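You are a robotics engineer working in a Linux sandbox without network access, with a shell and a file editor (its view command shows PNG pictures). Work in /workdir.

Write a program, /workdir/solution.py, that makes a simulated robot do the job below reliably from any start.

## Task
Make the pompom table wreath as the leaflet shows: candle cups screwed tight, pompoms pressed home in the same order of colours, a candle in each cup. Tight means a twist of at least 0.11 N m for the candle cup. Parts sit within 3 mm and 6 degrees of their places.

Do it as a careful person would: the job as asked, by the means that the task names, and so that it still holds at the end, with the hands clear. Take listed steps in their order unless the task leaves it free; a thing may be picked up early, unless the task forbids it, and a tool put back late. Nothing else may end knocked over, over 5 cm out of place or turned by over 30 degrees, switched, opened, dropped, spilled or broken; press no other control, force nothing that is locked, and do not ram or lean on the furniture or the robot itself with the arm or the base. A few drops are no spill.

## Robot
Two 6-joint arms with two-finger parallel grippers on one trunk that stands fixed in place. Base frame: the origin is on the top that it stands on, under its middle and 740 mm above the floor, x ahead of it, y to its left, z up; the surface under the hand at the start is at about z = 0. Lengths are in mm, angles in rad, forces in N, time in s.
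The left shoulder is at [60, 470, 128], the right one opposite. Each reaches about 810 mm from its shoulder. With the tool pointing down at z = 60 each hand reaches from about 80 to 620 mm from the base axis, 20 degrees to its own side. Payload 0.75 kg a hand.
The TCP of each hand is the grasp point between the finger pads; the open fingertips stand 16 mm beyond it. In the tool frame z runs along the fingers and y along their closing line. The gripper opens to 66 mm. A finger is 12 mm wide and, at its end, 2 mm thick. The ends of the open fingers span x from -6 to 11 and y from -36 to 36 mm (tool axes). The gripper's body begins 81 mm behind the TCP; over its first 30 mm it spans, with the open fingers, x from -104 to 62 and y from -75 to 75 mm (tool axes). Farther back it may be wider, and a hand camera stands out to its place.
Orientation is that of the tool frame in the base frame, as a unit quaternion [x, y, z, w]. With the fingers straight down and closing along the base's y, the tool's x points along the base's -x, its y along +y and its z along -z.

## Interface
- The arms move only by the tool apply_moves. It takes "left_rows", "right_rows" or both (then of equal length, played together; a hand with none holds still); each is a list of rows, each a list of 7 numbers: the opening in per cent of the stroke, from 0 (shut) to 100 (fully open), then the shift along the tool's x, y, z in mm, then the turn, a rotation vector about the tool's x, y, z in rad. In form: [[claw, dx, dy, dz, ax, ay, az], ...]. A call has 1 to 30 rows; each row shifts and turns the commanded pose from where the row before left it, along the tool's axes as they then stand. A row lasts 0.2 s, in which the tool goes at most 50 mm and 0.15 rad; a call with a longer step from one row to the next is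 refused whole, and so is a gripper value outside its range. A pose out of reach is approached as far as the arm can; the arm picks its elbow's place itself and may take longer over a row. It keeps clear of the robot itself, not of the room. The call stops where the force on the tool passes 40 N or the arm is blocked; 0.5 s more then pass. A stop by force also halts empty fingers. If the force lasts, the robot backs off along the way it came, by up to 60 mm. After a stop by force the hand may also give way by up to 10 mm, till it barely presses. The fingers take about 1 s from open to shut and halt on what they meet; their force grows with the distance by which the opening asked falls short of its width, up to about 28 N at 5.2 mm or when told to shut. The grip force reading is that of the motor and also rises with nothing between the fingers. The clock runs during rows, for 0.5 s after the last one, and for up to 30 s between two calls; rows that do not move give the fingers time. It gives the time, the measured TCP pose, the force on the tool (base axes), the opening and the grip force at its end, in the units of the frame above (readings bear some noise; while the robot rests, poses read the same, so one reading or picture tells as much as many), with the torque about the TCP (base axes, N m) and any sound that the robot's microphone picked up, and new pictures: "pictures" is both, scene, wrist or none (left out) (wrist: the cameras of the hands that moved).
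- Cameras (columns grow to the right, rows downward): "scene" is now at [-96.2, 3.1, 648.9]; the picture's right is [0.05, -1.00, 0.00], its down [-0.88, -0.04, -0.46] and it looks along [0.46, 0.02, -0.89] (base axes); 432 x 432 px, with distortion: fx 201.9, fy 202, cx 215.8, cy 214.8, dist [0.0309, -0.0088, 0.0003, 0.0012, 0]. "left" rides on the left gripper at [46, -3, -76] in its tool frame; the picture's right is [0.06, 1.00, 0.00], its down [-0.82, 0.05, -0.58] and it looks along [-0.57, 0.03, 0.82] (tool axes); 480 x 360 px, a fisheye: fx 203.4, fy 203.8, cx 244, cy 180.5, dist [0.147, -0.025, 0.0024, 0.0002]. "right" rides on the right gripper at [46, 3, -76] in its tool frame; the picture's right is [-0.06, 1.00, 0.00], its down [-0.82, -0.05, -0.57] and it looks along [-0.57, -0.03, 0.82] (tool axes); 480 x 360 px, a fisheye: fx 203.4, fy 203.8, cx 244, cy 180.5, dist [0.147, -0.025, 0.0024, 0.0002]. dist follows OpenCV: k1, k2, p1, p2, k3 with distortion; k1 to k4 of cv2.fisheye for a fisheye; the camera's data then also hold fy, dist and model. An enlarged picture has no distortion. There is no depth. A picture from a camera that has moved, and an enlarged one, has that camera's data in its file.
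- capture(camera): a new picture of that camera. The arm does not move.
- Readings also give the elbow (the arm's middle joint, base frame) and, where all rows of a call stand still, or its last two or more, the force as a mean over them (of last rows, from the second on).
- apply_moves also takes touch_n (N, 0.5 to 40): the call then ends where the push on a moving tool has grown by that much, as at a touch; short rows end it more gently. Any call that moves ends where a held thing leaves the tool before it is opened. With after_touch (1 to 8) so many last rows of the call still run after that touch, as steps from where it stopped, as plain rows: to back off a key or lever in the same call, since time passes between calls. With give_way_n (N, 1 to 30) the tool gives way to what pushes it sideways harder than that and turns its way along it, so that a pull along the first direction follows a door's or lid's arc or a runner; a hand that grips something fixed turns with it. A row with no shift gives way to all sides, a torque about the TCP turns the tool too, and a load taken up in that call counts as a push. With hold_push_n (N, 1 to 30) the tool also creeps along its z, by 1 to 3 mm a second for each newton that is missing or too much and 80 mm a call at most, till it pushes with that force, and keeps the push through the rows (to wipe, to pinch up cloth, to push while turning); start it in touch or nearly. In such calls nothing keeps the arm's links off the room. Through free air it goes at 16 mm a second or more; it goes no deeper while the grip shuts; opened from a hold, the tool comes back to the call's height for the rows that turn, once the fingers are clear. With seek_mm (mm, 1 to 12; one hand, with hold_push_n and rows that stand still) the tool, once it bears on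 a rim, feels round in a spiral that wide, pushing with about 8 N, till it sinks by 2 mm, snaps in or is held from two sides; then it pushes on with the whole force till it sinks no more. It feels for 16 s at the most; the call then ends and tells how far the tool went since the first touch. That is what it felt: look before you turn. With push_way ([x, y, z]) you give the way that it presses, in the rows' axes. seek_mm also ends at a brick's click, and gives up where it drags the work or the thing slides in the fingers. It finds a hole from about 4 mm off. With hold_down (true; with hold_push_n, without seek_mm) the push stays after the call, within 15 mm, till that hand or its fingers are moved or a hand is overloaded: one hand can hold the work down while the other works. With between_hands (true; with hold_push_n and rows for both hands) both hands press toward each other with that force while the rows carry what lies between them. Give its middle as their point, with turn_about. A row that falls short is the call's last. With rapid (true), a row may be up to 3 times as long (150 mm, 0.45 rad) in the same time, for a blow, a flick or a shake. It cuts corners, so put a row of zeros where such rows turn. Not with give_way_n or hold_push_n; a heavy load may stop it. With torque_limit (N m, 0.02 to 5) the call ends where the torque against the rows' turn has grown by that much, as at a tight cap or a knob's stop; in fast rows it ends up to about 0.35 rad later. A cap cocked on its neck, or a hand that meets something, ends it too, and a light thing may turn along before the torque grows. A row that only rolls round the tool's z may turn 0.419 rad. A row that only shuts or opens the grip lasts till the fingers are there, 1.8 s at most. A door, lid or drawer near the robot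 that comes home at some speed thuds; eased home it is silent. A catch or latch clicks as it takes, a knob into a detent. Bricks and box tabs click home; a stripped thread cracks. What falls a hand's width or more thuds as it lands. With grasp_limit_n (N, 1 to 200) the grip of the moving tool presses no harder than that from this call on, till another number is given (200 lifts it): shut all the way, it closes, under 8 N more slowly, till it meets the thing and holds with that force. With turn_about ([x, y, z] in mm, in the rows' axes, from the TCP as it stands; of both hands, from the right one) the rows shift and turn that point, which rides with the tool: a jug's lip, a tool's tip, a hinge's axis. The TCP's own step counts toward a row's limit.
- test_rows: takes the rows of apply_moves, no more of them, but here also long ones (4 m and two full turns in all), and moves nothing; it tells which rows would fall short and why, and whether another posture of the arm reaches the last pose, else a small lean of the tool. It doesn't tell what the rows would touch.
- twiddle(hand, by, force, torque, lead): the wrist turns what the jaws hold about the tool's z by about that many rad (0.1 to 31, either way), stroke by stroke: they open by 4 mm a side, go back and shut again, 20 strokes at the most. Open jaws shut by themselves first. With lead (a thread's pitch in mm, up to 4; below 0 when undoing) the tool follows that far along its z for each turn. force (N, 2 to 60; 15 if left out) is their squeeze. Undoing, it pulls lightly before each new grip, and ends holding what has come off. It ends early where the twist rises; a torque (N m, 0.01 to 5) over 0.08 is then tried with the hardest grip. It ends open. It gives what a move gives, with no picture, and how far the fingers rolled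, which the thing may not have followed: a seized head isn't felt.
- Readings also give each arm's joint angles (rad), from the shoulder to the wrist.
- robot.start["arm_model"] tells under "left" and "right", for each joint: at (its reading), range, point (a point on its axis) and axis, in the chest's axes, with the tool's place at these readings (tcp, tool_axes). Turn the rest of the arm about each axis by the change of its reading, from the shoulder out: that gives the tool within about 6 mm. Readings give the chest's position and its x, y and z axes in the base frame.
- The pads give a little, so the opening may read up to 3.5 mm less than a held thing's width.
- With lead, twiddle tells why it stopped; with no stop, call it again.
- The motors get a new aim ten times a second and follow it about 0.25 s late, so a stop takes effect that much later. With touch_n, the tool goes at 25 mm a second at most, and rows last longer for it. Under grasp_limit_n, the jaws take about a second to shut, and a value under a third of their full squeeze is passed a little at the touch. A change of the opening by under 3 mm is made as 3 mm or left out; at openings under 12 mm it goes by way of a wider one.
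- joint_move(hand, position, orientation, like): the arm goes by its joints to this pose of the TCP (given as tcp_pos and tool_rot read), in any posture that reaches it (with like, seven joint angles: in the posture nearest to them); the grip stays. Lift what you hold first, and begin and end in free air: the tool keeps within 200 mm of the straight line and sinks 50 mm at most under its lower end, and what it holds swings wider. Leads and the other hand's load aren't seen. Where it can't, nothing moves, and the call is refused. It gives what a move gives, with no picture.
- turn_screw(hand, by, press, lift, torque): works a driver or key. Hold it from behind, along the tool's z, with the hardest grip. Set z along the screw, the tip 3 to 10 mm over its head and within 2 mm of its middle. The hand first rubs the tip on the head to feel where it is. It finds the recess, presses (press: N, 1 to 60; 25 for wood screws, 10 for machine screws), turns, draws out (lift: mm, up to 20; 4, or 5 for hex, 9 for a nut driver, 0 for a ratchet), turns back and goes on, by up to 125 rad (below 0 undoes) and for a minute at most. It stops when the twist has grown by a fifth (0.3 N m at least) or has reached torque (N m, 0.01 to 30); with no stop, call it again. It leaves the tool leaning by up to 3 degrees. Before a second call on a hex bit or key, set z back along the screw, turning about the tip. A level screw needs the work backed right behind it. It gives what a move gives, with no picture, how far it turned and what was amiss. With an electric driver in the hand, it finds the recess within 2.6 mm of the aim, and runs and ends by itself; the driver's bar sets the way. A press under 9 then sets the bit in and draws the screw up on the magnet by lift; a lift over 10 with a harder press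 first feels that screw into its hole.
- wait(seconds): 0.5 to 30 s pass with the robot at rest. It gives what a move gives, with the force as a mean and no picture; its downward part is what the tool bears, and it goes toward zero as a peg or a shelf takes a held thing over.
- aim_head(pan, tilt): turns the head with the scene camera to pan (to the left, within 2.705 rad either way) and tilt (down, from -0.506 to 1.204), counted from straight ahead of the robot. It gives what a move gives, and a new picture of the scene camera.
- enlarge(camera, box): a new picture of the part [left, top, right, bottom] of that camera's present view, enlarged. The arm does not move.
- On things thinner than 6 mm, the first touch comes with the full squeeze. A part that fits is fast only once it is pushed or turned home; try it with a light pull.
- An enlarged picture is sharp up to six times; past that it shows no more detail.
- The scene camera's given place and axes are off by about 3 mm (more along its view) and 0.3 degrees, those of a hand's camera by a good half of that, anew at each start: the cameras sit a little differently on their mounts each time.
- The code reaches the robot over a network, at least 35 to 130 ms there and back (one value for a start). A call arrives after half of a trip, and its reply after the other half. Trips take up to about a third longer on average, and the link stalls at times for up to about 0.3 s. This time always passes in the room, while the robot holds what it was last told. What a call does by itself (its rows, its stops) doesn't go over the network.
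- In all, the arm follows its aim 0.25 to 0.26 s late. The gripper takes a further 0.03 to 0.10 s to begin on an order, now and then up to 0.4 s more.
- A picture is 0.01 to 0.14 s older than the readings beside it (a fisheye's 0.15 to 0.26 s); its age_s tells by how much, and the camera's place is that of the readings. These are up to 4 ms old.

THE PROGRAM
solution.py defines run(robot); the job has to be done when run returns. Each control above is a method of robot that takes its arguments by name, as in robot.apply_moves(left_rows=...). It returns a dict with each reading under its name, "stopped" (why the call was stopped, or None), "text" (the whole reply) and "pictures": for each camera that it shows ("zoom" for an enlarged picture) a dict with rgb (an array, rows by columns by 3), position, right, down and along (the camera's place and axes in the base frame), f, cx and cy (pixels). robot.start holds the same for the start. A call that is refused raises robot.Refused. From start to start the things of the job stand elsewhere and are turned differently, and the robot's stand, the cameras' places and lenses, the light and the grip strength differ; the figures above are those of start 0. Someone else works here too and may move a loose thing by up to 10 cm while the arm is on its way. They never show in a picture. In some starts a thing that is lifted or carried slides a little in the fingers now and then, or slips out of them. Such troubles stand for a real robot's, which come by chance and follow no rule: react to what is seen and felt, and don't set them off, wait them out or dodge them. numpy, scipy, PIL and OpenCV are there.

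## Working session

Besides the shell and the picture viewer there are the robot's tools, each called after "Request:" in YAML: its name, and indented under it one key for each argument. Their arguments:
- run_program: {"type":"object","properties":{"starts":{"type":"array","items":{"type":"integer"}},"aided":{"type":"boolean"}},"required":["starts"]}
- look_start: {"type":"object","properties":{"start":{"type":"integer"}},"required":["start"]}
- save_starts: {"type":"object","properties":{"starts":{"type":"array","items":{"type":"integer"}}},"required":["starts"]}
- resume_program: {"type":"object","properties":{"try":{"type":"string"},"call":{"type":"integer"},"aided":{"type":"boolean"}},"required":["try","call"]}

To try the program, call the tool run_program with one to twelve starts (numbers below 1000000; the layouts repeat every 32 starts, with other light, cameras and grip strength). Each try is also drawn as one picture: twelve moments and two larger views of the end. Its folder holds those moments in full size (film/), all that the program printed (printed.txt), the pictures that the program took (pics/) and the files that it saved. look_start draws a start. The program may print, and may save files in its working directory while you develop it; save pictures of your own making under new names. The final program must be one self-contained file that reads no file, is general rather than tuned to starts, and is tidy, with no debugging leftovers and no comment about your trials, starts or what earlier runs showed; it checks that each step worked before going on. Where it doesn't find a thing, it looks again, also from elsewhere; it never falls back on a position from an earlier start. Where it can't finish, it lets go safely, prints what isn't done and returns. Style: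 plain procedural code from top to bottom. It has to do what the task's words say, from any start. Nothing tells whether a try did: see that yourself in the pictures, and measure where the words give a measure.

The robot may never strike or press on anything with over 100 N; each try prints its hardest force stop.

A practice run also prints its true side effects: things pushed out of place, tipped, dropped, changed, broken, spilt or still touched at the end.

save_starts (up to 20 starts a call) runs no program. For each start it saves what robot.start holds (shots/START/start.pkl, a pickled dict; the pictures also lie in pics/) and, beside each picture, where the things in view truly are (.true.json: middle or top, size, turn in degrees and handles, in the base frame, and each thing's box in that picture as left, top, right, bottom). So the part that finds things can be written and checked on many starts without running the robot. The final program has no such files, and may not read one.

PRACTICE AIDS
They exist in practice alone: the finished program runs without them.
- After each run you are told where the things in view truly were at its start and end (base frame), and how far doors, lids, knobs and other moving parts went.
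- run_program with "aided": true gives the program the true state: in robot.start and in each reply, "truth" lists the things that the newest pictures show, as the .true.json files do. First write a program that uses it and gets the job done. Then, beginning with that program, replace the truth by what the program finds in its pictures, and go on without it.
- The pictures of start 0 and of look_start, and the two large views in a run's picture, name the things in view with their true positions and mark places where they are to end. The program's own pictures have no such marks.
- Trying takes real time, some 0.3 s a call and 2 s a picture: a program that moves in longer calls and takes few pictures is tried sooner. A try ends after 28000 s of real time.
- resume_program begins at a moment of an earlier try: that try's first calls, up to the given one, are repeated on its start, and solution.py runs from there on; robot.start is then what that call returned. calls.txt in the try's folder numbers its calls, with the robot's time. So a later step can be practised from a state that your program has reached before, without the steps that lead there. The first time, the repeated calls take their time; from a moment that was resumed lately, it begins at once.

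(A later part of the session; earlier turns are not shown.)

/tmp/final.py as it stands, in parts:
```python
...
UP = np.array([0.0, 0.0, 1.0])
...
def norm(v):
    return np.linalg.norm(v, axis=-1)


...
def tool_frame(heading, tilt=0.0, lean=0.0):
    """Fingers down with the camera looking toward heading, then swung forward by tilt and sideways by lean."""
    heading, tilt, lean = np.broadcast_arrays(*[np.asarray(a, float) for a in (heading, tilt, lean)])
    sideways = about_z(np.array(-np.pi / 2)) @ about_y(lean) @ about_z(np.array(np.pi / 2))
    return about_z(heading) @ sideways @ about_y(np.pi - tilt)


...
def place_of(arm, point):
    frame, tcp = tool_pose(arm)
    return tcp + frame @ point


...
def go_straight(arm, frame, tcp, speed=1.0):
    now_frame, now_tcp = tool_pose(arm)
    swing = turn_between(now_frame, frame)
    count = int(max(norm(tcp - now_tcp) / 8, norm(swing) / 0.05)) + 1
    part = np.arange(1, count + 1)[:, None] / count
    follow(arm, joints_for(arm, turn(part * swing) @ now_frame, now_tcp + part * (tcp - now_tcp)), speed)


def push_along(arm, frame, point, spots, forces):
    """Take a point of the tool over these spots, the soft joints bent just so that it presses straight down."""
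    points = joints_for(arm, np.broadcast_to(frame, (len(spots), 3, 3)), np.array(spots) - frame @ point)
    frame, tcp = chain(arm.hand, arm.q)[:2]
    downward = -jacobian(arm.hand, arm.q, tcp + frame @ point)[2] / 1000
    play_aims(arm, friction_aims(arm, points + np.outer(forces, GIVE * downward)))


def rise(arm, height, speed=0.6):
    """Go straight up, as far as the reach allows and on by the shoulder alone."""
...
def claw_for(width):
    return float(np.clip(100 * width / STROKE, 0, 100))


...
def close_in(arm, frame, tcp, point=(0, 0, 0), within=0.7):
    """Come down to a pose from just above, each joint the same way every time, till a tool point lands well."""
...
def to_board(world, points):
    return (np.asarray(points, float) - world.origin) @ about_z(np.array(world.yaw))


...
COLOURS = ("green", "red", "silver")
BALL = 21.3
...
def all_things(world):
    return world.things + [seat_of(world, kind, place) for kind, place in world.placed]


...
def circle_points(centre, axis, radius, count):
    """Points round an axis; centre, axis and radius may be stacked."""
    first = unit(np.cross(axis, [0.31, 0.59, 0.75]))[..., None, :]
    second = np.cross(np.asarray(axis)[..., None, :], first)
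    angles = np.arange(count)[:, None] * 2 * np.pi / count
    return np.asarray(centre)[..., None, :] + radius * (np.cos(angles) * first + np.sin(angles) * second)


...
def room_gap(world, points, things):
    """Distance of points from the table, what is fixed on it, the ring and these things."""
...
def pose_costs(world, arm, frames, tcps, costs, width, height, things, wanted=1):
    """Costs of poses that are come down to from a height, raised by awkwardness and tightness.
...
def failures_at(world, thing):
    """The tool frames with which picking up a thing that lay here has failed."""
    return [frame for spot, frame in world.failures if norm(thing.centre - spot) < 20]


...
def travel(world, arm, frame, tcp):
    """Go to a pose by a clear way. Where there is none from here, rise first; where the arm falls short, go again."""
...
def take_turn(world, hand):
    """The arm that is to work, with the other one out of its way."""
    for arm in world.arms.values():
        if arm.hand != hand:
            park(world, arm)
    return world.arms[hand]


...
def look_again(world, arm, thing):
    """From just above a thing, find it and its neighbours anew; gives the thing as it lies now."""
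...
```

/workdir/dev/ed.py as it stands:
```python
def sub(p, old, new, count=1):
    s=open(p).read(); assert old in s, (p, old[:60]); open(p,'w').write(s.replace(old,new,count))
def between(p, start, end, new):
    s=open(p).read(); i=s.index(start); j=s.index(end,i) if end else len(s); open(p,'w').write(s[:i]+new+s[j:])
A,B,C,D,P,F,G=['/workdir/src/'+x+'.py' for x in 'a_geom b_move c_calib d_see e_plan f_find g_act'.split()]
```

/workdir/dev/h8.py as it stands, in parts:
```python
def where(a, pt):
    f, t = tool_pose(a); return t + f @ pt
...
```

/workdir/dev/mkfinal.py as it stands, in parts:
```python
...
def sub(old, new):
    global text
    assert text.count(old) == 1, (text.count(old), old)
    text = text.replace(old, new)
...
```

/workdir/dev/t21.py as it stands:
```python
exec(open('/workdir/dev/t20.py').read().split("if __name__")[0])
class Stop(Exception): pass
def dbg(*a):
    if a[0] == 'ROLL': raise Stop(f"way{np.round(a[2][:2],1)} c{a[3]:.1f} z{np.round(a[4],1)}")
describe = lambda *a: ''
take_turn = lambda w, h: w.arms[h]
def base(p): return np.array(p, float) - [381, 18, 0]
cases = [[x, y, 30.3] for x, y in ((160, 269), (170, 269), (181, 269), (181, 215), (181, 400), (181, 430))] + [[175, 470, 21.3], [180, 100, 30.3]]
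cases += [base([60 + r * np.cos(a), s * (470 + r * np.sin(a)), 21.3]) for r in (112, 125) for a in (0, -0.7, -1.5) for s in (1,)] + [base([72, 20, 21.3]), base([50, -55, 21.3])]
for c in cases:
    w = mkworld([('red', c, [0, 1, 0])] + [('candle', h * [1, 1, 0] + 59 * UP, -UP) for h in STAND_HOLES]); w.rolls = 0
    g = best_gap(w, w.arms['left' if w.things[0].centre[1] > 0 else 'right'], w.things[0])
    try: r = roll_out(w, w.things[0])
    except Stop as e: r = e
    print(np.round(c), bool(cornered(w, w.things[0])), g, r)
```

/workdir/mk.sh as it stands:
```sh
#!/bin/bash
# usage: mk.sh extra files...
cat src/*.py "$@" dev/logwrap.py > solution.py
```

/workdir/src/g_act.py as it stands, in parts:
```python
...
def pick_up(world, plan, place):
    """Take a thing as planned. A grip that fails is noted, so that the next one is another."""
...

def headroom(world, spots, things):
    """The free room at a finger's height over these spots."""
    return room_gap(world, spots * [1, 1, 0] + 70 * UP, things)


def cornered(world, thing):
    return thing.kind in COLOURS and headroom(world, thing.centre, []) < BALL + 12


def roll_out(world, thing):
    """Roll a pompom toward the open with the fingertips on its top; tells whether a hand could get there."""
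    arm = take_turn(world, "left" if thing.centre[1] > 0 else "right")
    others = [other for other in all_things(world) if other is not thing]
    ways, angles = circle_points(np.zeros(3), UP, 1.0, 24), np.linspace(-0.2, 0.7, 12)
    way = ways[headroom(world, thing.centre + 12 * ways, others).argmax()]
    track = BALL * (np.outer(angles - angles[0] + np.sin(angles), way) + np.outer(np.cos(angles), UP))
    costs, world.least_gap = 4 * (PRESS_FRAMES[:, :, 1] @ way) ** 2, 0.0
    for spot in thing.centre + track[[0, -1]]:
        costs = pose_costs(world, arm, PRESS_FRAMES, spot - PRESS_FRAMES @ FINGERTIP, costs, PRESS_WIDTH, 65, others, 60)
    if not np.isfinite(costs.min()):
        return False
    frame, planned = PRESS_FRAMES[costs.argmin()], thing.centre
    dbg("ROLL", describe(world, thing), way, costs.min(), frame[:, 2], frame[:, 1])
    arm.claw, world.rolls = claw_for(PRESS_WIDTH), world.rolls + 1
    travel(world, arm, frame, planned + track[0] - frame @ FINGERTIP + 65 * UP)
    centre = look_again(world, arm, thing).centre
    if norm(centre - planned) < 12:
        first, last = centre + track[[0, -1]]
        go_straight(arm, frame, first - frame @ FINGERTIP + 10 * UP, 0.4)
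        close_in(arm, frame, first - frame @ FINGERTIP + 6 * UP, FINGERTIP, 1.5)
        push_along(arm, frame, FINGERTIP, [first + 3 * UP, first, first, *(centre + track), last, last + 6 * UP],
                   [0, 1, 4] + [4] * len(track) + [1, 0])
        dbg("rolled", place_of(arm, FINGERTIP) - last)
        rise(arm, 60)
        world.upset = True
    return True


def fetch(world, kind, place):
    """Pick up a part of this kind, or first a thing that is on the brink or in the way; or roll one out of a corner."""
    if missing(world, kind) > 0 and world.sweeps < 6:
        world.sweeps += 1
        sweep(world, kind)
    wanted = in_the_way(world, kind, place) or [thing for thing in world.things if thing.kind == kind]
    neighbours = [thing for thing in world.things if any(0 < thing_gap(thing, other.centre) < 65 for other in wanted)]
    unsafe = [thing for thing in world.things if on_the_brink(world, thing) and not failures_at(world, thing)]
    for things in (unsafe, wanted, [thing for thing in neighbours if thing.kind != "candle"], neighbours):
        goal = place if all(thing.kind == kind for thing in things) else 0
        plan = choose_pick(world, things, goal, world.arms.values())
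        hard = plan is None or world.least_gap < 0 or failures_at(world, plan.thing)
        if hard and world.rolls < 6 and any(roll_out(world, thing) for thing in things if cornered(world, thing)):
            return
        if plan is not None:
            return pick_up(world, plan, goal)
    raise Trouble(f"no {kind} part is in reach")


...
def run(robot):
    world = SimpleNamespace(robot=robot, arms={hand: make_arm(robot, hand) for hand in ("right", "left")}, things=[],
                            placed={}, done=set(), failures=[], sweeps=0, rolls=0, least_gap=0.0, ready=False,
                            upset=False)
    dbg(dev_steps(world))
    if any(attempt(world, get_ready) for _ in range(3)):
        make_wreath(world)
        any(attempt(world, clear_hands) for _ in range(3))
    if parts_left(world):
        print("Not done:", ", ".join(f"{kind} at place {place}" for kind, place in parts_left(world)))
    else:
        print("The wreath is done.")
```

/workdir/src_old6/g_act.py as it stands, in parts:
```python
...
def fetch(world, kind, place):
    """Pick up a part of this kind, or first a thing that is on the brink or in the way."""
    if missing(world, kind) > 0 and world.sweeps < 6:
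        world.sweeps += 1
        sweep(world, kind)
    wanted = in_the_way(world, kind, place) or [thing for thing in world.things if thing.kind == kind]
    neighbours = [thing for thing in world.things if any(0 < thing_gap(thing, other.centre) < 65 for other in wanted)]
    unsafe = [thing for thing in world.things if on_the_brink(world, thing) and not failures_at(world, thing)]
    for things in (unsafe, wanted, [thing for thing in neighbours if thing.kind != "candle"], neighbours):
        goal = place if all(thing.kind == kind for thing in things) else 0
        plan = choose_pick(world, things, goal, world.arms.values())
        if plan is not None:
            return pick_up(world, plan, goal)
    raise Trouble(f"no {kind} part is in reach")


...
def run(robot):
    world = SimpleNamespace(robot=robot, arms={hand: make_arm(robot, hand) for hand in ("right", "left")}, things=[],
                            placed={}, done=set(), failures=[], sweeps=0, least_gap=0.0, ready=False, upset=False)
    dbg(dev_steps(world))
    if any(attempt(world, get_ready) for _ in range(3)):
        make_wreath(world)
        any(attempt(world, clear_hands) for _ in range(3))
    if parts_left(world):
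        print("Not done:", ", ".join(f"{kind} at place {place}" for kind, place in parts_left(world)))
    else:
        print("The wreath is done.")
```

```bash
cd /workdir && cp src_old6/g_act.py src/g_act.py && cat > /tmp/e7.py <<'EOF'
exec(open('dev/ed.py').read())
sub(G, '''def fetch(world, kind, place):
''', '''def headroom(world, spots, things):
    """The free room at a finger's height over these spots."""
    return room_gap(world, spots * [1, 1, 0] + 70 * UP, things)


def cornered(world, thing):
    return thing.kind in COLOURS and headroom(world, thing.centre, []) < BALL + 12


def roll_out(world, thing):
    """Roll a pompom toward the open with the fingertips on its top; tells whether a hand could get there."""
    arm = take_turn(world, "left" if thing.centre[1] > 0 else "right")
    others = [other for other in all_things(world) if other is not thing]
    ways, angles = circle_points(np.zeros(3), UP, 1.0, 24), np.linspace(0, 0.72, 12)
    way = ways[headroom(world, thing.centre + 12 * ways, others).argmax()]
    track = BALL * (np.outer(angles + np.sin(angles), way) + np.outer(np.cos(angles), UP))
    frames = tool_frame(np.arange(0, 6.2, 0.26)[:, None], [-0.6, -0.3, 0.3, 0.6]).reshape(-1, 3, 3)
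    tips = np.where(frames[:, 2, :1] < 0, [7.0, 0.0, 16.0], [-2.0, 0.0, 16.0])
    offsets = (frames @ tips[..., None])[..., 0]
    costs, world.least_gap = 4 * (frames[:, :, 1] @ way) ** 2, -2.5
    for spot in thing.centre + track[[0, -1]]:
        costs = pose_costs(world, arm, frames, spot - offsets, costs, 13, 65, others, len(frames))
    if not np.isfinite(costs.min()):
        return False
    frame, tip, planned = frames[costs.argmin()], tips[costs.argmin()], thing.centre
    dbg("ROLL", describe(world, thing), way, costs.min(), frame[:, 2], frame[:, 1], tip)
    arm.claw, world.rolls = claw_for(13), world.rolls + 1
    travel(world, arm, frame, planned + track[0] - frame @ tip + 65 * UP)
    centre = look_again(world, arm, thing).centre
    if norm(centre - planned) < 12:
        first, last = centre + track[[0, -1]]
        go_straight(arm, frame, first - frame @ tip + 10 * UP, 0.4)
        close_in(arm, frame, first - frame @ tip + 6 * UP, tip, 1.5)
        push_along(arm, frame, tip, [first + 3 * UP, first, first, *(centre + track), last, last + 6 * UP],
                   [0, 1, 4] + [4] * len(track) + [1, 0])
        dbg("rolled", place_of(arm, tip) - last)
        rise(arm, 60)
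        world.upset = True
    return True


def fetch(world, kind, place):
''')
sub(G, '''    """Pick up a part of this kind, or first a thing that is on the brink or in the way."""''',
       '''    """Pick up a part of this kind, or first a thing that is on the brink or in the way; a cornered one is rolled."""''')
sub(G, '''        if plan is not None:
            return pick_up(world, plan, goal)
''', '''        hard = plan is None or world.least_gap < 0 or failures_at(world, plan.thing)
        if hard and world.rolls < 6 and any(roll_out(world, thing) for thing in things if cornered(world, thing)):
            return
        if plan is not None:
            return pick_up(world, plan, goal)
''')
sub(G, "failures=[], sweeps=0, least_gap=0.0, ready=False, upset=False)", "failures=[], sweeps=0, rolls=0, least_gap=0.0, ready=False,\n                            upset=False)")
EOF
python /tmp/e7.py && python dev/mkfinal.py /tmp/final.py; python dev/t21.py; grep -h "PICK\|TROUBLE" runs/019_start47/dbg.txt | grep -B1 -A2 "TROUBLE" | cut -c1-130 | head -14
```

```text
attrs never read set()
2116 lines; longer than 120: 0 max 120
[160. 269.  30.] True -2/s-0.39 way[-1. -0.] c0.0 z[ 0.3  0.  -1. ]
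[170. 269.  30.] True    none  way[-1. -0.] c0.0 z[ 0.3  0.  -1. ]
[181. 269.  30.] True    none  way[-1. -0.] c1.6 z[ 0.6  0.  -0.8]
[181. 215.  30.] True -2/s-0.61 way[-1. -0.] c1.1 z[ 0.6  0.  -0.8]
[181. 400.  30.] True    none  way[-1. -0.] c1.7 z[ 0.3  0.  -1. ]
[181. 430.  30.] True    none  way[-1. -0.] c1.7 z[ 0.3  0.  -1. ]
[175. 470.  21.] True    none  way[-1. -0.] c0.2 z[ 0.3  0.  -1. ]
[180. 100.  30.] False -2/s-0.61 way[-1. -0.] c0.0 z[ 0.6  0.  -0.8]
[-209.  452.   21.] True    none  False
[-235.  380.   21.] True    none  False
[-313.  340.   21.] True    none  False
[-196.  452.   21.] True    none  way[1. 0.] c0.3 z[-0.5 -0.1 -0.8]
[-225.  371.   21.] True -2/s+0.61 way[ 0.7 -0.7] c0.7 z[-0.3  0.5 -0.8]
[-312.  327.   21.] True +3/s+0.00 way[ 0. -1.] c0.1 z[ 0.   0.6 -0.8]
[-309.    2.   21.] True    none  way[1.  0.3] c0.1 z[-0.5 -0.1 -0.8]
[-331.  -73.   21.] True +3/s+0.61 way[ 0.7 -0.7] c0.4 z[-0.4  0.4 -0.8]
[119] PICK left cup(-163.3,395.8,23.9 T167/-103 c1.8) 26.03 False 168.0 0.0 -2.5
[122] TROUBLE the arm finds no way to a pose
[135] PICK left cup(-162.0,400.8,23.4 T7/53 c2.5) 10.112 False 48.0 0.0 0.0
[151] PICK left cup(-259.0,176.7,15.7 c1.0) 1.2 True 0.0 0.0 0.0
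--
[358] PICK right cup(-258.6,-273.3,15.7 c1.0) 1.498 True 0.0 0.0 0.0
[373] TROUBLE the place for the cup part isn't where it was
[444] TROUBLE stopped in row 1 (right hand): the held thing left the tool; the commanded pose is now the measured one
[472] PICK left gre(-114.8,205.6,49.6 c2.0) 0.303 True 32.0 0.0 0.0
[501] PICK left gre(-73.3,436.3,30.2 T84/136 c1.9) 6.969 True 56.0 0.389 0.0
--
[712] PICK right red(-258.6,-273.3,22.0 T68/-104 c1.0) 1.286 True 32.0 0.0 0.0
[715] TROUBLE the red part isn't where it was seen
[730] PICK left red(124.1,284.0,30.3 T90/77 c2.0) 1.682 True 48.0 0.0 0.0
```

```bash
cd /workdir && cat > dev/mode_roll.py <<'EOF'
DEV_CAP = 2500
def DEV_TODO(f, key):
    return [("red", 8), ("red", 4)]
_choose = choose_pick
def choose_pick(world, things, place, arms):
    near = [t for t in things if t.kind == "red" and norm(to_board(world, t.centre)[:2] - [165, 275]) < 60]
    if len(things) > 1 and near:
        things = near if world.done else [t for t in things if t is not near[0]]
    return _choose(world, things, place, arms)
EOF
./mk.sh dev/mode_roll.py
```

```text
(no output)
```

Request:
run_program:
  starts: [1019,27,59,91]
  aided: true

```text
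start 1019: the program ran to its end; ended at 217 s after 151 calls; force stops 0; side effects: none; picture: runs/025_start1019/film.png
truly, at the start (base frame, mm): battery candle middle [294.0, 385.0, 72.0], turned -90.0 degrees; battery candle middle [394.0, 385.0, 72.0], turned -90.0 degrees; battery candle middle [294.0, -345.0, 72.0], turned -90.0 degrees; battery candle middle [394.0, -345.0, 72.0], turned -90.0 degrees; candle cup middle [364.0, 444.0, 25.0], turned -164.0 degrees; candle cup middle [504.0, 225.0, 25.0], turned -90.0 degrees; candle cup middle [504.0, -185.0, 25.0], turned -90.0 degrees; candle cup middle [603.0, -234.0, 16.0], turned 90.0 degrees; wreath pompom middle [271.0, 332.0, 35.0], turned 85.0 degrees; wreath pompom middle [423.0, -401.0, 31.0], turned 95.0 degrees; wreath pompom middle [263.0, 186.0, 30.0], turned -28.0 degrees; wreath pompom middle [344.0, -185.0, 42.0], turned -90.0 degrees; wreath pompom middle [419.0, 225.0, 42.0], turned -90.0 degrees; wreath pompom middle [272.0, -519.0, 18.0], turned 121.0 degrees; wreath pompom middle [551.0, 293.0, 31.0], turned 14.0 degrees; wreath pompom middle [269.0, -185.0, 42.0], turned -90.0 degrees
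truly, at the end (base frame, mm): battery candle middle [294.0, 385.0, 72.0], turned -90.0 degrees; battery candle middle [394.0, 385.0, 72.0], turned -90.0 degrees; battery candle middle [294.0, -345.0, 72.0], turned -90.0 degrees; battery candle middle [394.0, -345.0, 72.0], turned -90.0 degrees; candle cup middle [364.0, 444.0, 25.0], turned -164.0 degrees; candle cup middle [504.0, 225.0, 25.0], turned -90.0 degrees; candle cup middle [504.0, -185.0, 25.0], turned -90.0 degrees; candle cup middle [603.0, -234.0, 16.0], turned 90.0 degrees; wreath pompom middle [271.0, 332.0, 35.0], turned 85.0 degrees; wreath pompom middle [423.0, -401.0, 31.0], turned 95.0 degrees; wreath pompom middle [263.0, 186.0, 30.0], turned -28.0 degrees; wreath pompom middle [344.0, -185.0, 42.0], turned -90.0 degrees; wreath pompom middle [419.0, 225.0, 42.0], turned -90.0 degrees; wreath pompom middle [272.0, -519.0, 18.0], turned 121.0 degrees; wreath pompom middle [384.0, 138.0, 46.0], turned 49.0 degrees; wreath pompom middle [266.0, 20.0, 46.0], turned -86.0 degrees
The wreath is done.
2

start 27: the program ran to its end; ended at 402 s after 382 calls; force stops 0; side effects: none; picture: runs/025_start27/film.png
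truly, at the start (base frame, mm): battery candle middle [294.0, 385.0, 72.0], turned -90.0 degrees; battery candle middle [394.0, 385.0, 72.0], turned -90.0 degrees; battery candle middle [294.0, -345.0, 72.0], turned -90.0 degrees; battery candle middle [394.0, -345.0, 72.0], turned -90.0 degrees; candle cup middle [364.0, 444.0, 25.0], turned -164.0 degrees; candle cup middle [504.0, 225.0, 25.0], turned -90.0 degrees; candle cup middle [504.0, -185.0, 25.0], turned -90.0 degrees; candle cup middle [603.0, -234.0, 16.0], turned 90.0 degrees; wreath pompom middle [271.0, 332.0, 35.0], turned 85.0 degrees; wreath pompom middle [423.0, -401.0, 31.0], turned 95.0 degrees; wreath pompom middle [263.0, 186.0, 30.0], turned -28.0 degrees; wreath pompom middle [344.0, -185.0, 42.0], turned -90.0 degrees; wreath pompom middle [419.0, 225.0, 42.0], turned -90.0 degrees; wreath pompom middle [272.0, -519.0, 18.0], turned 121.0 degrees; wreath pompom middle [551.0, 293.0, 31.0], turned 14.0 degrees; wreath pompom middle [269.0, -185.0, 42.0], turned -90.0 degrees
truly, at the end (base frame, mm): battery candle middle [294.0, 385.0, 72.0], turned -90.0 degrees; battery candle middle [394.0, 385.0, 72.0], turned -90.0 degrees; battery candle middle [294.0, -345.0, 72.0], turned -90.0 degrees; battery candle middle [394.0, -345.0, 72.0], turned -90.0 degrees; candle cup middle [364.0, 444.0, 25.0], turned -164.0 degrees; candle cup middle [124.0, 148.0, 16.0], turned -139.0 degrees; candle cup middle [504.0, -185.0, 25.0], turned -90.0 degrees; candle cup middle [603.0, -234.0, 16.0], turned 90.0 degrees; wreath pompom middle [271.0, 332.0, 35.0], turned 85.0 degrees; wreath pompom middle [423.0, -401.0, 31.0], turned 95.0 degrees; wreath pompom middle [263.0, 186.0, 30.0], turned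 -28.0 degrees; wreath pompom middle [344.0, -185.0, 42.0], turned -90.0 degrees; wreath pompom middle [419.0, 225.0, 42.0], turned -90.0 degrees; wreath pompom middle [272.0, -519.0, 18.0], turned 121.0 degrees; wreath pompom middle [558.0, 292.0, 31.0], turned -6.0 degrees; wreath pompom middle [266.0, 20.0, 46.0], turned -88.0 degrees
Taking stock again: the red part can't be gripped where it lies
Taking stock again: no red part is in reach
Taking stock again: no red part is in reach
Taking stock again: no red part is in reach
Taking stock again: no red part is in reach
Taking stock again: no red part is in reach
Taking stock again: no red part is in reach
Taking stock again: no red part is in reach
The wreath is done.
1

start 59: the program ran to its end; ended at 279 s after 201 calls; force stops 0; side effects: none; picture: runs/025_start59/film.png
truly, at the start (base frame, mm): battery candle middle [294.0, 385.0, 72.0], turned -90.0 degrees; battery candle middle [394.0, 385.0, 72.0], turned -90.0 degrees; battery candle middle [294.0, -345.0, 72.0], turned -90.0 degrees; battery candle middle [394.0, -345.0, 72.0], turned -90.0 degrees; candle cup middle [364.0, 444.0, 25.0], turned -164.0 degrees; candle cup middle [504.0, 225.0, 25.0], turned -90.0 degrees; candle cup middle [504.0, -185.0, 25.0], turned -90.0 degrees; candle cup middle [603.0, -234.0, 16.0], turned 90.0 degrees; wreath pompom middle [271.0, 332.0, 35.0], turned 85.0 degrees; wreath pompom middle [423.0, -401.0, 31.0], turned 95.0 degrees; wreath pompom middle [263.0, 186.0, 30.0], turned -28.0 degrees; wreath pompom middle [344.0, -185.0, 42.0], turned -90.0 degrees; wreath pompom middle [419.0, 225.0, 42.0], turned -90.0 degrees; wreath pompom middle [272.0, -519.0, 18.0], turned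 121.0 degrees; wreath pompom middle [551.0, 293.0, 31.0], turned 14.0 degrees; wreath pompom middle [269.0, -185.0, 42.0], turned -90.0 degrees
truly, at the end (base frame, mm): battery candle middle [294.0, 385.0, 72.0], turned -90.0 degrees; battery candle middle [394.0, 385.0, 72.0], turned -90.0 degrees; battery candle middle [294.0, -345.0, 72.0], turned -90.0 degrees; battery candle middle [394.0, -345.0, 72.0], turned -90.0 degrees; candle cup middle [364.0, 444.0, 25.0], turned -164.0 degrees; candle cup middle [504.0, 225.0, 25.0], turned -90.0 degrees; candle cup middle [504.0, -185.0, 25.0], turned -90.0 degrees; candle cup middle [603.0, -234.0, 16.0], turned 90.0 degrees; wreath pompom middle [271.0, 332.0, 35.0], turned 85.0 degrees; wreath pompom middle [423.0, -401.0, 31.0], turned 95.0 degrees; wreath pompom middle [263.0, 186.0, 30.0], turned -28.0 degrees; wreath pompom middle [344.0, -185.0, 42.0], turned -90.0 degrees; wreath pompom middle [419.0, 225.0, 42.0], turned -90.0 degrees; wreath pompom middle [272.0, -519.0, 18.0], turned 121.0 degrees; wreath pompom middle [384.0, 138.0, 46.0], turned 130.0 degrees; wreath pompom middle [266.0, 20.0, 46.0], turned -99.0 degrees
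The wreath is done.
2

start 91: the program ran to its end; ended at 374 s after 282 calls; force stops 0; side effects: none; picture: runs/025_start91/film.png
truly, at the start (base frame, mm): battery candle middle [294.0, 385.0, 72.0], turned -90.0 degrees; battery candle middle [394.0, 385.0, 72.0], turned -90.0 degrees; battery candle middle [294.0, -345.0, 72.0], turned -90.0 degrees; battery candle middle [394.0, -345.0, 72.0], turned -90.0 degrees; candle cup middle [364.0, 444.0, 25.0], turned -164.0 degrees; candle cup middle [504.0, 225.0, 25.0], turned -90.0 degrees; candle cup middle [504.0, -185.0, 25.0], turned -90.0 degrees; candle cup middle [603.0, -234.0, 16.0], turned 90.0 degrees; wreath pompom middle [271.0, 332.0, 35.0], turned 85.0 degrees; wreath pompom middle [423.0, -401.0, 31.0], turned 95.0 degrees; wreath pompom middle [263.0, 186.0, 30.0], turned -28.0 degrees; wreath pompom middle [344.0, -185.0, 42.0], turned -90.0 degrees; wreath pompom middle [419.0, 225.0, 42.0], turned -90.0 degrees; wreath pompom middle [272.0, -519.0, 18.0], turned 121.0 degrees; wreath pompom middle [551.0, 293.0, 31.0], turned 14.0 degrees; wreath pompom middle [269.0, -185.0, 42.0], turned -90.0 degrees
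truly, at the end (base frame, mm): battery candle middle [294.0, 385.0, 72.0], turned -90.0 degrees; battery candle middle [394.0, 385.0, 72.0], turned -90.0 degrees; battery candle middle [294.0, -345.0, 72.0], turned -90.0 degrees; battery candle middle [394.0, -345.0, 72.0], turned -90.0 degrees; candle cup middle [364.0, 444.0, 25.0], turned -164.0 degrees; candle cup middle [504.0, 225.0, 25.0], turned -90.0 degrees; candle cup middle [504.0, -185.0, 25.0], turned -90.0 degrees; candle cup middle [603.0, -234.0, 16.0], turned 90.0 degrees; wreath pompom middle [271.0, 332.0, 35.0], turned 84.0 degrees; wreath pompom middle [423.0, -401.0, 31.0], turned 95.0 degrees; wreath pompom middle [263.0, 186.0, 30.0], turned -28.0 degrees; wreath pompom middle [344.0, -185.0, 42.0], turned -90.0 degrees; wreath pompom middle [419.0, 225.0, 42.0], turned -90.0 degrees; wreath pompom middle [272.0, -519.0, 18.0], turned 121.0 degrees; wreath pompom middle [384.0, 138.0, 46.0], turned 51.0 degrees; wreath pompom middle [266.0, 20.0, 46.0], turned -87.0 degrees
Taking stock again: the red part can't be gripped where it lies
The wreath is done.
2
```

```bash
cd /workdir && for s in 1019 27 59 91; do echo "== $s"; grep "ROLL\|rolled\|refine.* red(1\|PICK left red(1\|TROUBLE\|survey" runs/025_start$s/dbg.txt | sed -E 's/survey.* (red\(1[0-9][0-9]\.[^)]*\)).*/survey \1/' | cut -c1-150 | head -26; done
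```

```text
== 1019
[20] survey red(168.5,264.3,30.2 T86/99 c2.0)
[83] ROLL red(168.5,264.3,30.2 T86/99 c2.0) [-1.0, -0.04, 0.0] 0.006 [0.3, 0.0, -0.96] [0.0, 1.0, 0.0] [7.0, 0.0, 16.0]
[87] refine 0.973 red(168.5,265.7,30.4 T91/105 c2.0) TRUE(167,273,31 T90/104)
[90] rolled [-1.98, 2.38, 2.97]
[105] survey red(158.2,263.3,30.4 T92/92 c2.0)
[105] PICK left red(158.2,263.3,30.4 T92/92 c2.0) 9.351 64.0 -0.605 0.0
[109] refine 1.0 red(158.7,263.5,30.3 T92/92 c2.0) TRUE(159,272,30 T90/89)
== 27
[20] survey red(168.5,264.4,30.2 T86/99 c2.0)
[88] ROLL red(168.5,264.4,30.2 T86/99 c2.0) [-1.0, -0.04, 0.0] 0.006 [0.3, 0.0, -0.96] [0.0, 1.0, 0.0] [7.0, 0.0, 16.0]
[92] refine 0.972 red(168.7,265.4,30.3 T91/105 c2.0) TRUE(167,273,31 T90/104)
[95] rolled [0.4, 1.91, 4.91]
[110] survey red(169.8,264.5,30.3 T86/99 c2.0)
[110] ROLL red(169.8,264.5,30.3 T86/99 c2.0) [-1.0, -0.04, 0.0] 0.006 [0.3, 0.0, -0.96] [0.0, 1.0, 0.0] [7.0, 0.0, 16.0]
[114] refine 0.974 red(170.6,265.8,30.1 T89/102 c2.0) TRUE(169,273,30 T90/103)
[117] rolled [-1.46, 1.24, 4.0]
[132] survey red(169.0,263.2,30.5 T87/86 c2.0)
[132] ROLL red(169.0,263.2,30.5 T87/86 c2.0) [-1.0, -0.04, 0.0] 0.006 [0.3, 0.0, -0.96] [0.0, 1.0, 0.0] [7.0, 0.0, 16.0]
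[136] refine 1.0 red(169.3,264.4,30.3 T89/89 c2.0) TRUE(170,272,31 T90/90)
[139] rolled [-1.49, 0.99, 5.05]
[154] survey red(172.2,263.0,30.3 T116/118 c2.0)
[154] PICK left red(172.2,263.0,30.3 T116/118 c2.0) 15.967 168.0 0.605 0.0
[158] refine 0.986 red(172.3,263.8,30.2 T94/87 c2.0) TRUE(173,271,31 T90/87)
[158] TROUBLE the red part can't be gripped where it lies
[172] survey red(172.1,262.9,30.4 T116/118 c2.0)
[172] ROLL red(172.1,262.9,30.4 T116/118 c2.0) [-1.0, -0.04, 0.0] 0.006 [0.3, 0.0, -0.96] [0.0, 1.0, 0.0] [7.0, 0.0, 16.0]
[176] refine 1.0 red(172.2,264.2,30.4 T94/87 c2.0) TRUE(173,271,31 T90/87)
[179] rolled [0.73, 1.68, 5.47]
[194] survey red(169.3,263.4,30.4 T94/87 c2.0)
[194] ROLL red(169.3,263.4,30.4 T94/87 c2.0) [-1.0, -0.04, 0.0] 0.006 [0.3, 0.0, -0.96] [0.0, 1.0, 0.0] [7.0, 0.0, 16.0]
[198] refine 1.0 red(169.8,265.0,30.5 T94/87 c2.0) TRUE(171,272,30 T90/86)
[202] rolled [-1.03, 1.14, 4.67]
[217] survey red(171.4,264.1,30.4 T94/87 c2.0)
[217] ROLL red(171.4,264.1,30.4 T94/87 c2.0) [-1.0, -0.04, 0.0] 0.006 [0.3, 0.0, -0.96] [0.0, 1.0, 0.0] [7.0, 0.0, 16.0]
== 59
[20] survey red(168.6,264.4,30.2 T86/99 c2.0)
[85] ROLL red(168.6,264.4,30.2 T86/99 c2.0) [-1.0, -0.04, 0.0] 0.006 [0.3, 0.0, -0.96] [0.0, 1.0, 0.0] [7.0, 0.0, 16.0]
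[89] refine 0.984 red(168.2,266.8,30.4 T89/102 c2.0) TRUE(167,273,31 T90/104)
[93] rolled [-1.08, 2.57, 4.45]
[108] survey red(170.1,264.4,30.4 T86/99 c2.0)
[108] ROLL red(170.1,264.4,30.4 T86/99 c2.0) [-1.0, -0.04, 0.0] 0.006 [0.3, 0.0, -0.96] [0.0, 1.0, 0.0] [7.0, 0.0, 16.0]
[112] refine 0.981 red(170.2,267.5,30.4 T89/102 c2.0) TRUE(169,273,30 T90/103)
[116] rolled [-0.64, 2.34, 4.49]
[131] survey red(168.0,263.3,30.2 T92/92 c2.0)
[131] ROLL red(168.0,263.3,30.2 T92/92 c2.0) [-1.0, -0.04, 0.0] 0.006 [0.3, 0.0, -0.96] [0.0, 1.0, 0.0] [7.0, 0.0, 16.0]
[135] refine 1.0 red(167.8,265.6,30.3 T89/89 c2.0) TRUE(168,272,31 T90/89)
[139] rolled [-0.12, 2.43, 5.92]
[154] survey red(158.6,263.7,30.1 T94/87 c2.0)
[154] PICK left red(158.6,263.7,30.1 T94/87 c2.0) 9.564 72.0 -0.605 0.0
[158] refine 0.997 red(158.1,264.2,30.4 T94/87 c2.0) TRUE(160,272,30 T90/86)
== 91
[20] survey red(168.7,264.5,30.3 T86/99 c2.0)
[82] ROLL red(168.7,264.5,30.3 T86/99 c2.0) [-1.0, -0.04, 0.0] 0.006 [0.3, 0.0, -0.96] [0.0, 1.0, 0.0] [7.0, 0.0, 16.0]
[86] refine 0.98 red(168.4,265.8,30.5 T91/105 c2.0) TRUE(167,273,31 T90/104)
[89] rolled [-1.57, 0.88, 5.69]
[104] survey red(172.8,263.4,30.3 T118/126 c2.0)
[104] PICK left red(172.8,263.4,30.3 T118/126 c2.0) 13.544 152.0 0.605 0.0
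[108] refine 0.976 red(172.9,264.7,30.2 T95/95 c2.0) TRUE(173,272,31 T90/93)
[108] TROUBLE the red part can't be gripped where it lies
[122] survey red(172.7,263.4,30.4 T118/126 c2.0)
[122] ROLL red(172.7,263.4,30.4 T118/126 c2.0) [-1.0, -0.04, 0.0] 0.006 [0.3, 0.0, -0.96] [0.0, 1.0, 0.0] [7.0, 0.0, 16.0]
[126] refine 0.996 red(173.0,264.7,30.4 T95/95 c2.0) TRUE(173,272,31 T90/93)
[131] rolled [-1.72, 1.42, 2.85]
[146] survey red(171.0,262.8,30.4 T92/92 c2.0)
[146] ROLL red(171.0,262.8,30.4 T92/92 c2.0) [-1.0, -0.04, 0.0] 0.006 [0.3, 0.0, -0.96] [0.0, 1.0, 0.0] [7.0, 0.0, 16.0]
[150] refine 1.0 red(171.1,264.2,30.4 T92/92 c2.0) TRUE(171,271,31 T90/89)
[153] rolled [-2.34, 1.7, 4.3]
[168] survey red(171.0,262.8,30.2 T91/84 c2.0)
[168] ROLL red(171.0,262.8,30.2 T91/84 c2.0) [-1.0, -0.04, 0.0] 0.006 [0.3, 0.0, -0.96] [0.0, 1.0, 0.0] [7.0, 0.0, 16.0]
[172] refine 1.0 red(170.9,264.0,30.5 T91/84 c2.0) TRUE(172,271,31 T90/85)
[175] rolled [-1.43, 0.18, 4.7]
[190] survey red(170.6,263.2,30.3 T94/87 c2.0)
[190] ROLL red(170.6,263.2,30.3 T94/87 c2.0) [-1.0, -0.04, 0.0] 0.006 [0.3, 0.0, -0.96] [0.0, 1.0, 0.0] [7.0, 0.0, 16.0]
[194] refine 1.0 red(170.4,264.7,30.5 T94/87 c2.0) TRUE(171,271,31 T90/85)
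[198] rolled [-1.39, 1.83, 3.02]
[213] survey red(169.4,262.6,30.5 T93/80 c2.0)
[213] ROLL red(169.4,262.6,30.5 T93/80 c2.0) [-1.0, -0.04, 0.0] 0.006 [0.3, 0.0, -0.96] [0.0, 1.0, 0.0] [7.0, 0.0, 16.0]
```

```bash
cd /workdir && ls && wc -l src/*.py && grep -n "def \|^[A-Z_]* = " src/g_act.py src/e_plan.py | cut -c1-150
```

```text
cviews.pkl
dev
final_v1.py
final_v2.py
fric.pkl
la.pkl
lb.pkl
loads.pkl
mk.sh
pics
runs
shots
solution.py
src
src_old1
src_old2
src_old3
src_old4
src_old5
src_old6
start0
t1.py
t10.py
t11.py
t2.py
t3.py
t4.py
t5.py
t6.py
t7.py
t8.py
t9.py
t_list.py
v
   178 src/a_geom.py
   204 src/b_move.py
   223 src/c_calib.py
   422 src/d_see.py
   276 src/e_plan.py
   291 src/f_find.py
   559 src/g_act.py
  2153 total
src/g_act.py:4:THREAD = 6 * np.pi
src/g_act.py:5:TIGHT = 0.26
src/g_act.py:6:LAST_ROLL = 2.9
src/g_act.py:7:PATIENCE = 24
src/g_act.py:9:DEPTHS = {"cup": (7, 5.5, 5.5), "candle": (26, 30, 16.5), "ball": (11, 9, 6.5)}
src/g_act.py:11:PECKS = 1.8 * np.array([[0, 0], [1, 0], [-1, 0], [0, 1], [0, -1], [2, 0], [-2, 0], [1, 1], [-1, -1], [1, -1], [-1, 1]])
src/g_act.py:12:ROCKS = np.array([[0, 0], [0, 0.11], [0, -0.11], [0.08, 0], [-0.08, 0]])
src/g_act.py:15:def choose_pick(world, things, place, arms):
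src/g_act.py:31:def hover_over(world, arm, plan, place):
src/g_act.py:50:def grip_and_lift(world, arm, plan):
src/g_act.py:69:def pick_up(world, plan, place):
src/g_act.py:81:def in_the_way(world, kind, place):
src/g_act.py:88:def on_the_brink(world, thing):
src/g_act.py:96:def headroom(world, spots, things):
src/g_act.py:101:def cornered(world, thing):
src/g_act.py:105:def roll_out(world, thing):
src/g_act.py:137:def fetch(world, kind, place):
src/g_act.py:156:def let_go(arm, height):
src/g_act.py:162:def put_down(world, arm, place):
src/g_act.py:176:def find_mouth(world, view, kind, place):
src/g_act.py:193:def depth_in(arm, mouth):
src/g_act.py:197:def set_on(arm, frame, spot, force):
src/g_act.py:206:def ease_in(arm, frame, mouth, swings):
src/g_act.py:220:def sticks_in(arm, frame, mouth):
src/g_act.py:232:def circle_in(arm, frame, mouth):
src/g_act.py:243:def wobble_in(arm, frame, mouth):
src/g_act.py:260:def peck_in(arm, frame, mouth):
src/g_act.py:277:def deliver(world, arm, place):
src/g_act.py:311:def screw_tight(arm):
src/g_act.py:341:def press_home(world, arm, kind, place):
src/g_act.py:368:def fasten(world, kind, place, in_hand):
src/g_act.py:400:def ring_in_reach(world, kind, place):
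src/g_act.py:410:    def strain(shift):
src/g_act.py:442:def work_on(world, kind, place):
src/g_act.py:456:def back_off(world):
src/g_act.py:469:def check_candles(world):
src/g_act.py:484:def clear_view(world):
src/g_act.py:491:def get_ready(world):
src/g_act.py:507:def attempt(world, action, *arguments):
src/g_act.py:524:def parts_left(world):
src/g_act.py:528:def make_wreath(world):
src/g_act.py:541:def clear_hands(world):
src/g_act.py:548:def run(robot):
src/e_plan.py:4:WIDTH = {"cup": 31.0, "candle": 21.0, "green": 41.0, "red": 41.0, "silver": 41.0}
src/e_plan.py:5:OPENING = {"cup": 48.0, "candle": 40.0, "green": 57.0, "red": 57.0, "silver": 57.0}
src/e_plan.py:6:HOVER = {"cup": 65.0, "candle": 90.0, "green": 65.0, "red": 65.0, "silver": 65.0}
src/e_plan.py:7:DESCENT = {"cup": 28.0, "candle": 65.0, "green": 32.0, "red": 32.0, "silver": 32.0}
src/e_plan.py:9:REST_SLOPES = {"cup": {0: 0, 15: 1, 90: 4, 45: 9, 135: 12, 180: 14}, "candle": {0: 0, 90: 1, 60: 9, 120: 12},
src/e_plan.py:12:SIDEWAYS = [0, 0.2, -0.2, 0.4, -0.4, 0.65, -0.65]
src/e_plan.py:14:HAND_BALLS = np.array([[x, y, -88, 19] for x in (-26, -2, 21) for y in np.linspace(-65, 65, 7)] + [[51, 0, -84, 20]]
src/e_plan.py:18:LOAD_BALLS = {"cup": [(0, 22)], "candle": [(along, 13) for along in range(-64, 45, 13)], "ball": [(0, 22), (34, 4)]}
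src/e_plan.py:21:def hand_balls(width, load=None):
src/e_plan.py:34:def gap_from(outside):
src/e_plan.py:40:def thing_gap(thing, points):
src/e_plan.py:50:def room_gap(world, points, things):
src/e_plan.py:68:def hand_gap(world, frames, tcps, balls, things):
src/e_plan.py:74:def posture_cost(q):
src/e_plan.py:85:def pose_costs(world, arm, frames, tcps, costs, width, height, things, wanted=1):
src/e_plan.py:108:def frames_with(held, axis, count=48):
src/e_plan.py:110:    def basis(a):
src/e_plan.py:118:def slant_of(axis):
src/e_plan.py:123:def grip_cost(kind, axis):
src/e_plan.py:131:def plan_put(world, arm, load, goal, height):
src/e_plan.py:141:def plan_delivery(world, arm, load, place):
src/e_plan.py:149:def hand_for(place, hand):
src/e_plan.py:155:def plan_rest(world, arm, load, place):
src/e_plan.py:178:def held_centres(thing, axes):
src/e_plan.py:187:def failures_at(world, thing):
src/e_plan.py:192:def plan_pick(world, arm, thing, place):
src/e_plan.py:226:def plan_way(world, arm, goal):
src/e_plan.py:248:def travel(world, arm, frame, tcp):
src/e_plan.py:267:def park_pose(arm):
src/e_plan.py:271:def park(world, arm):
```

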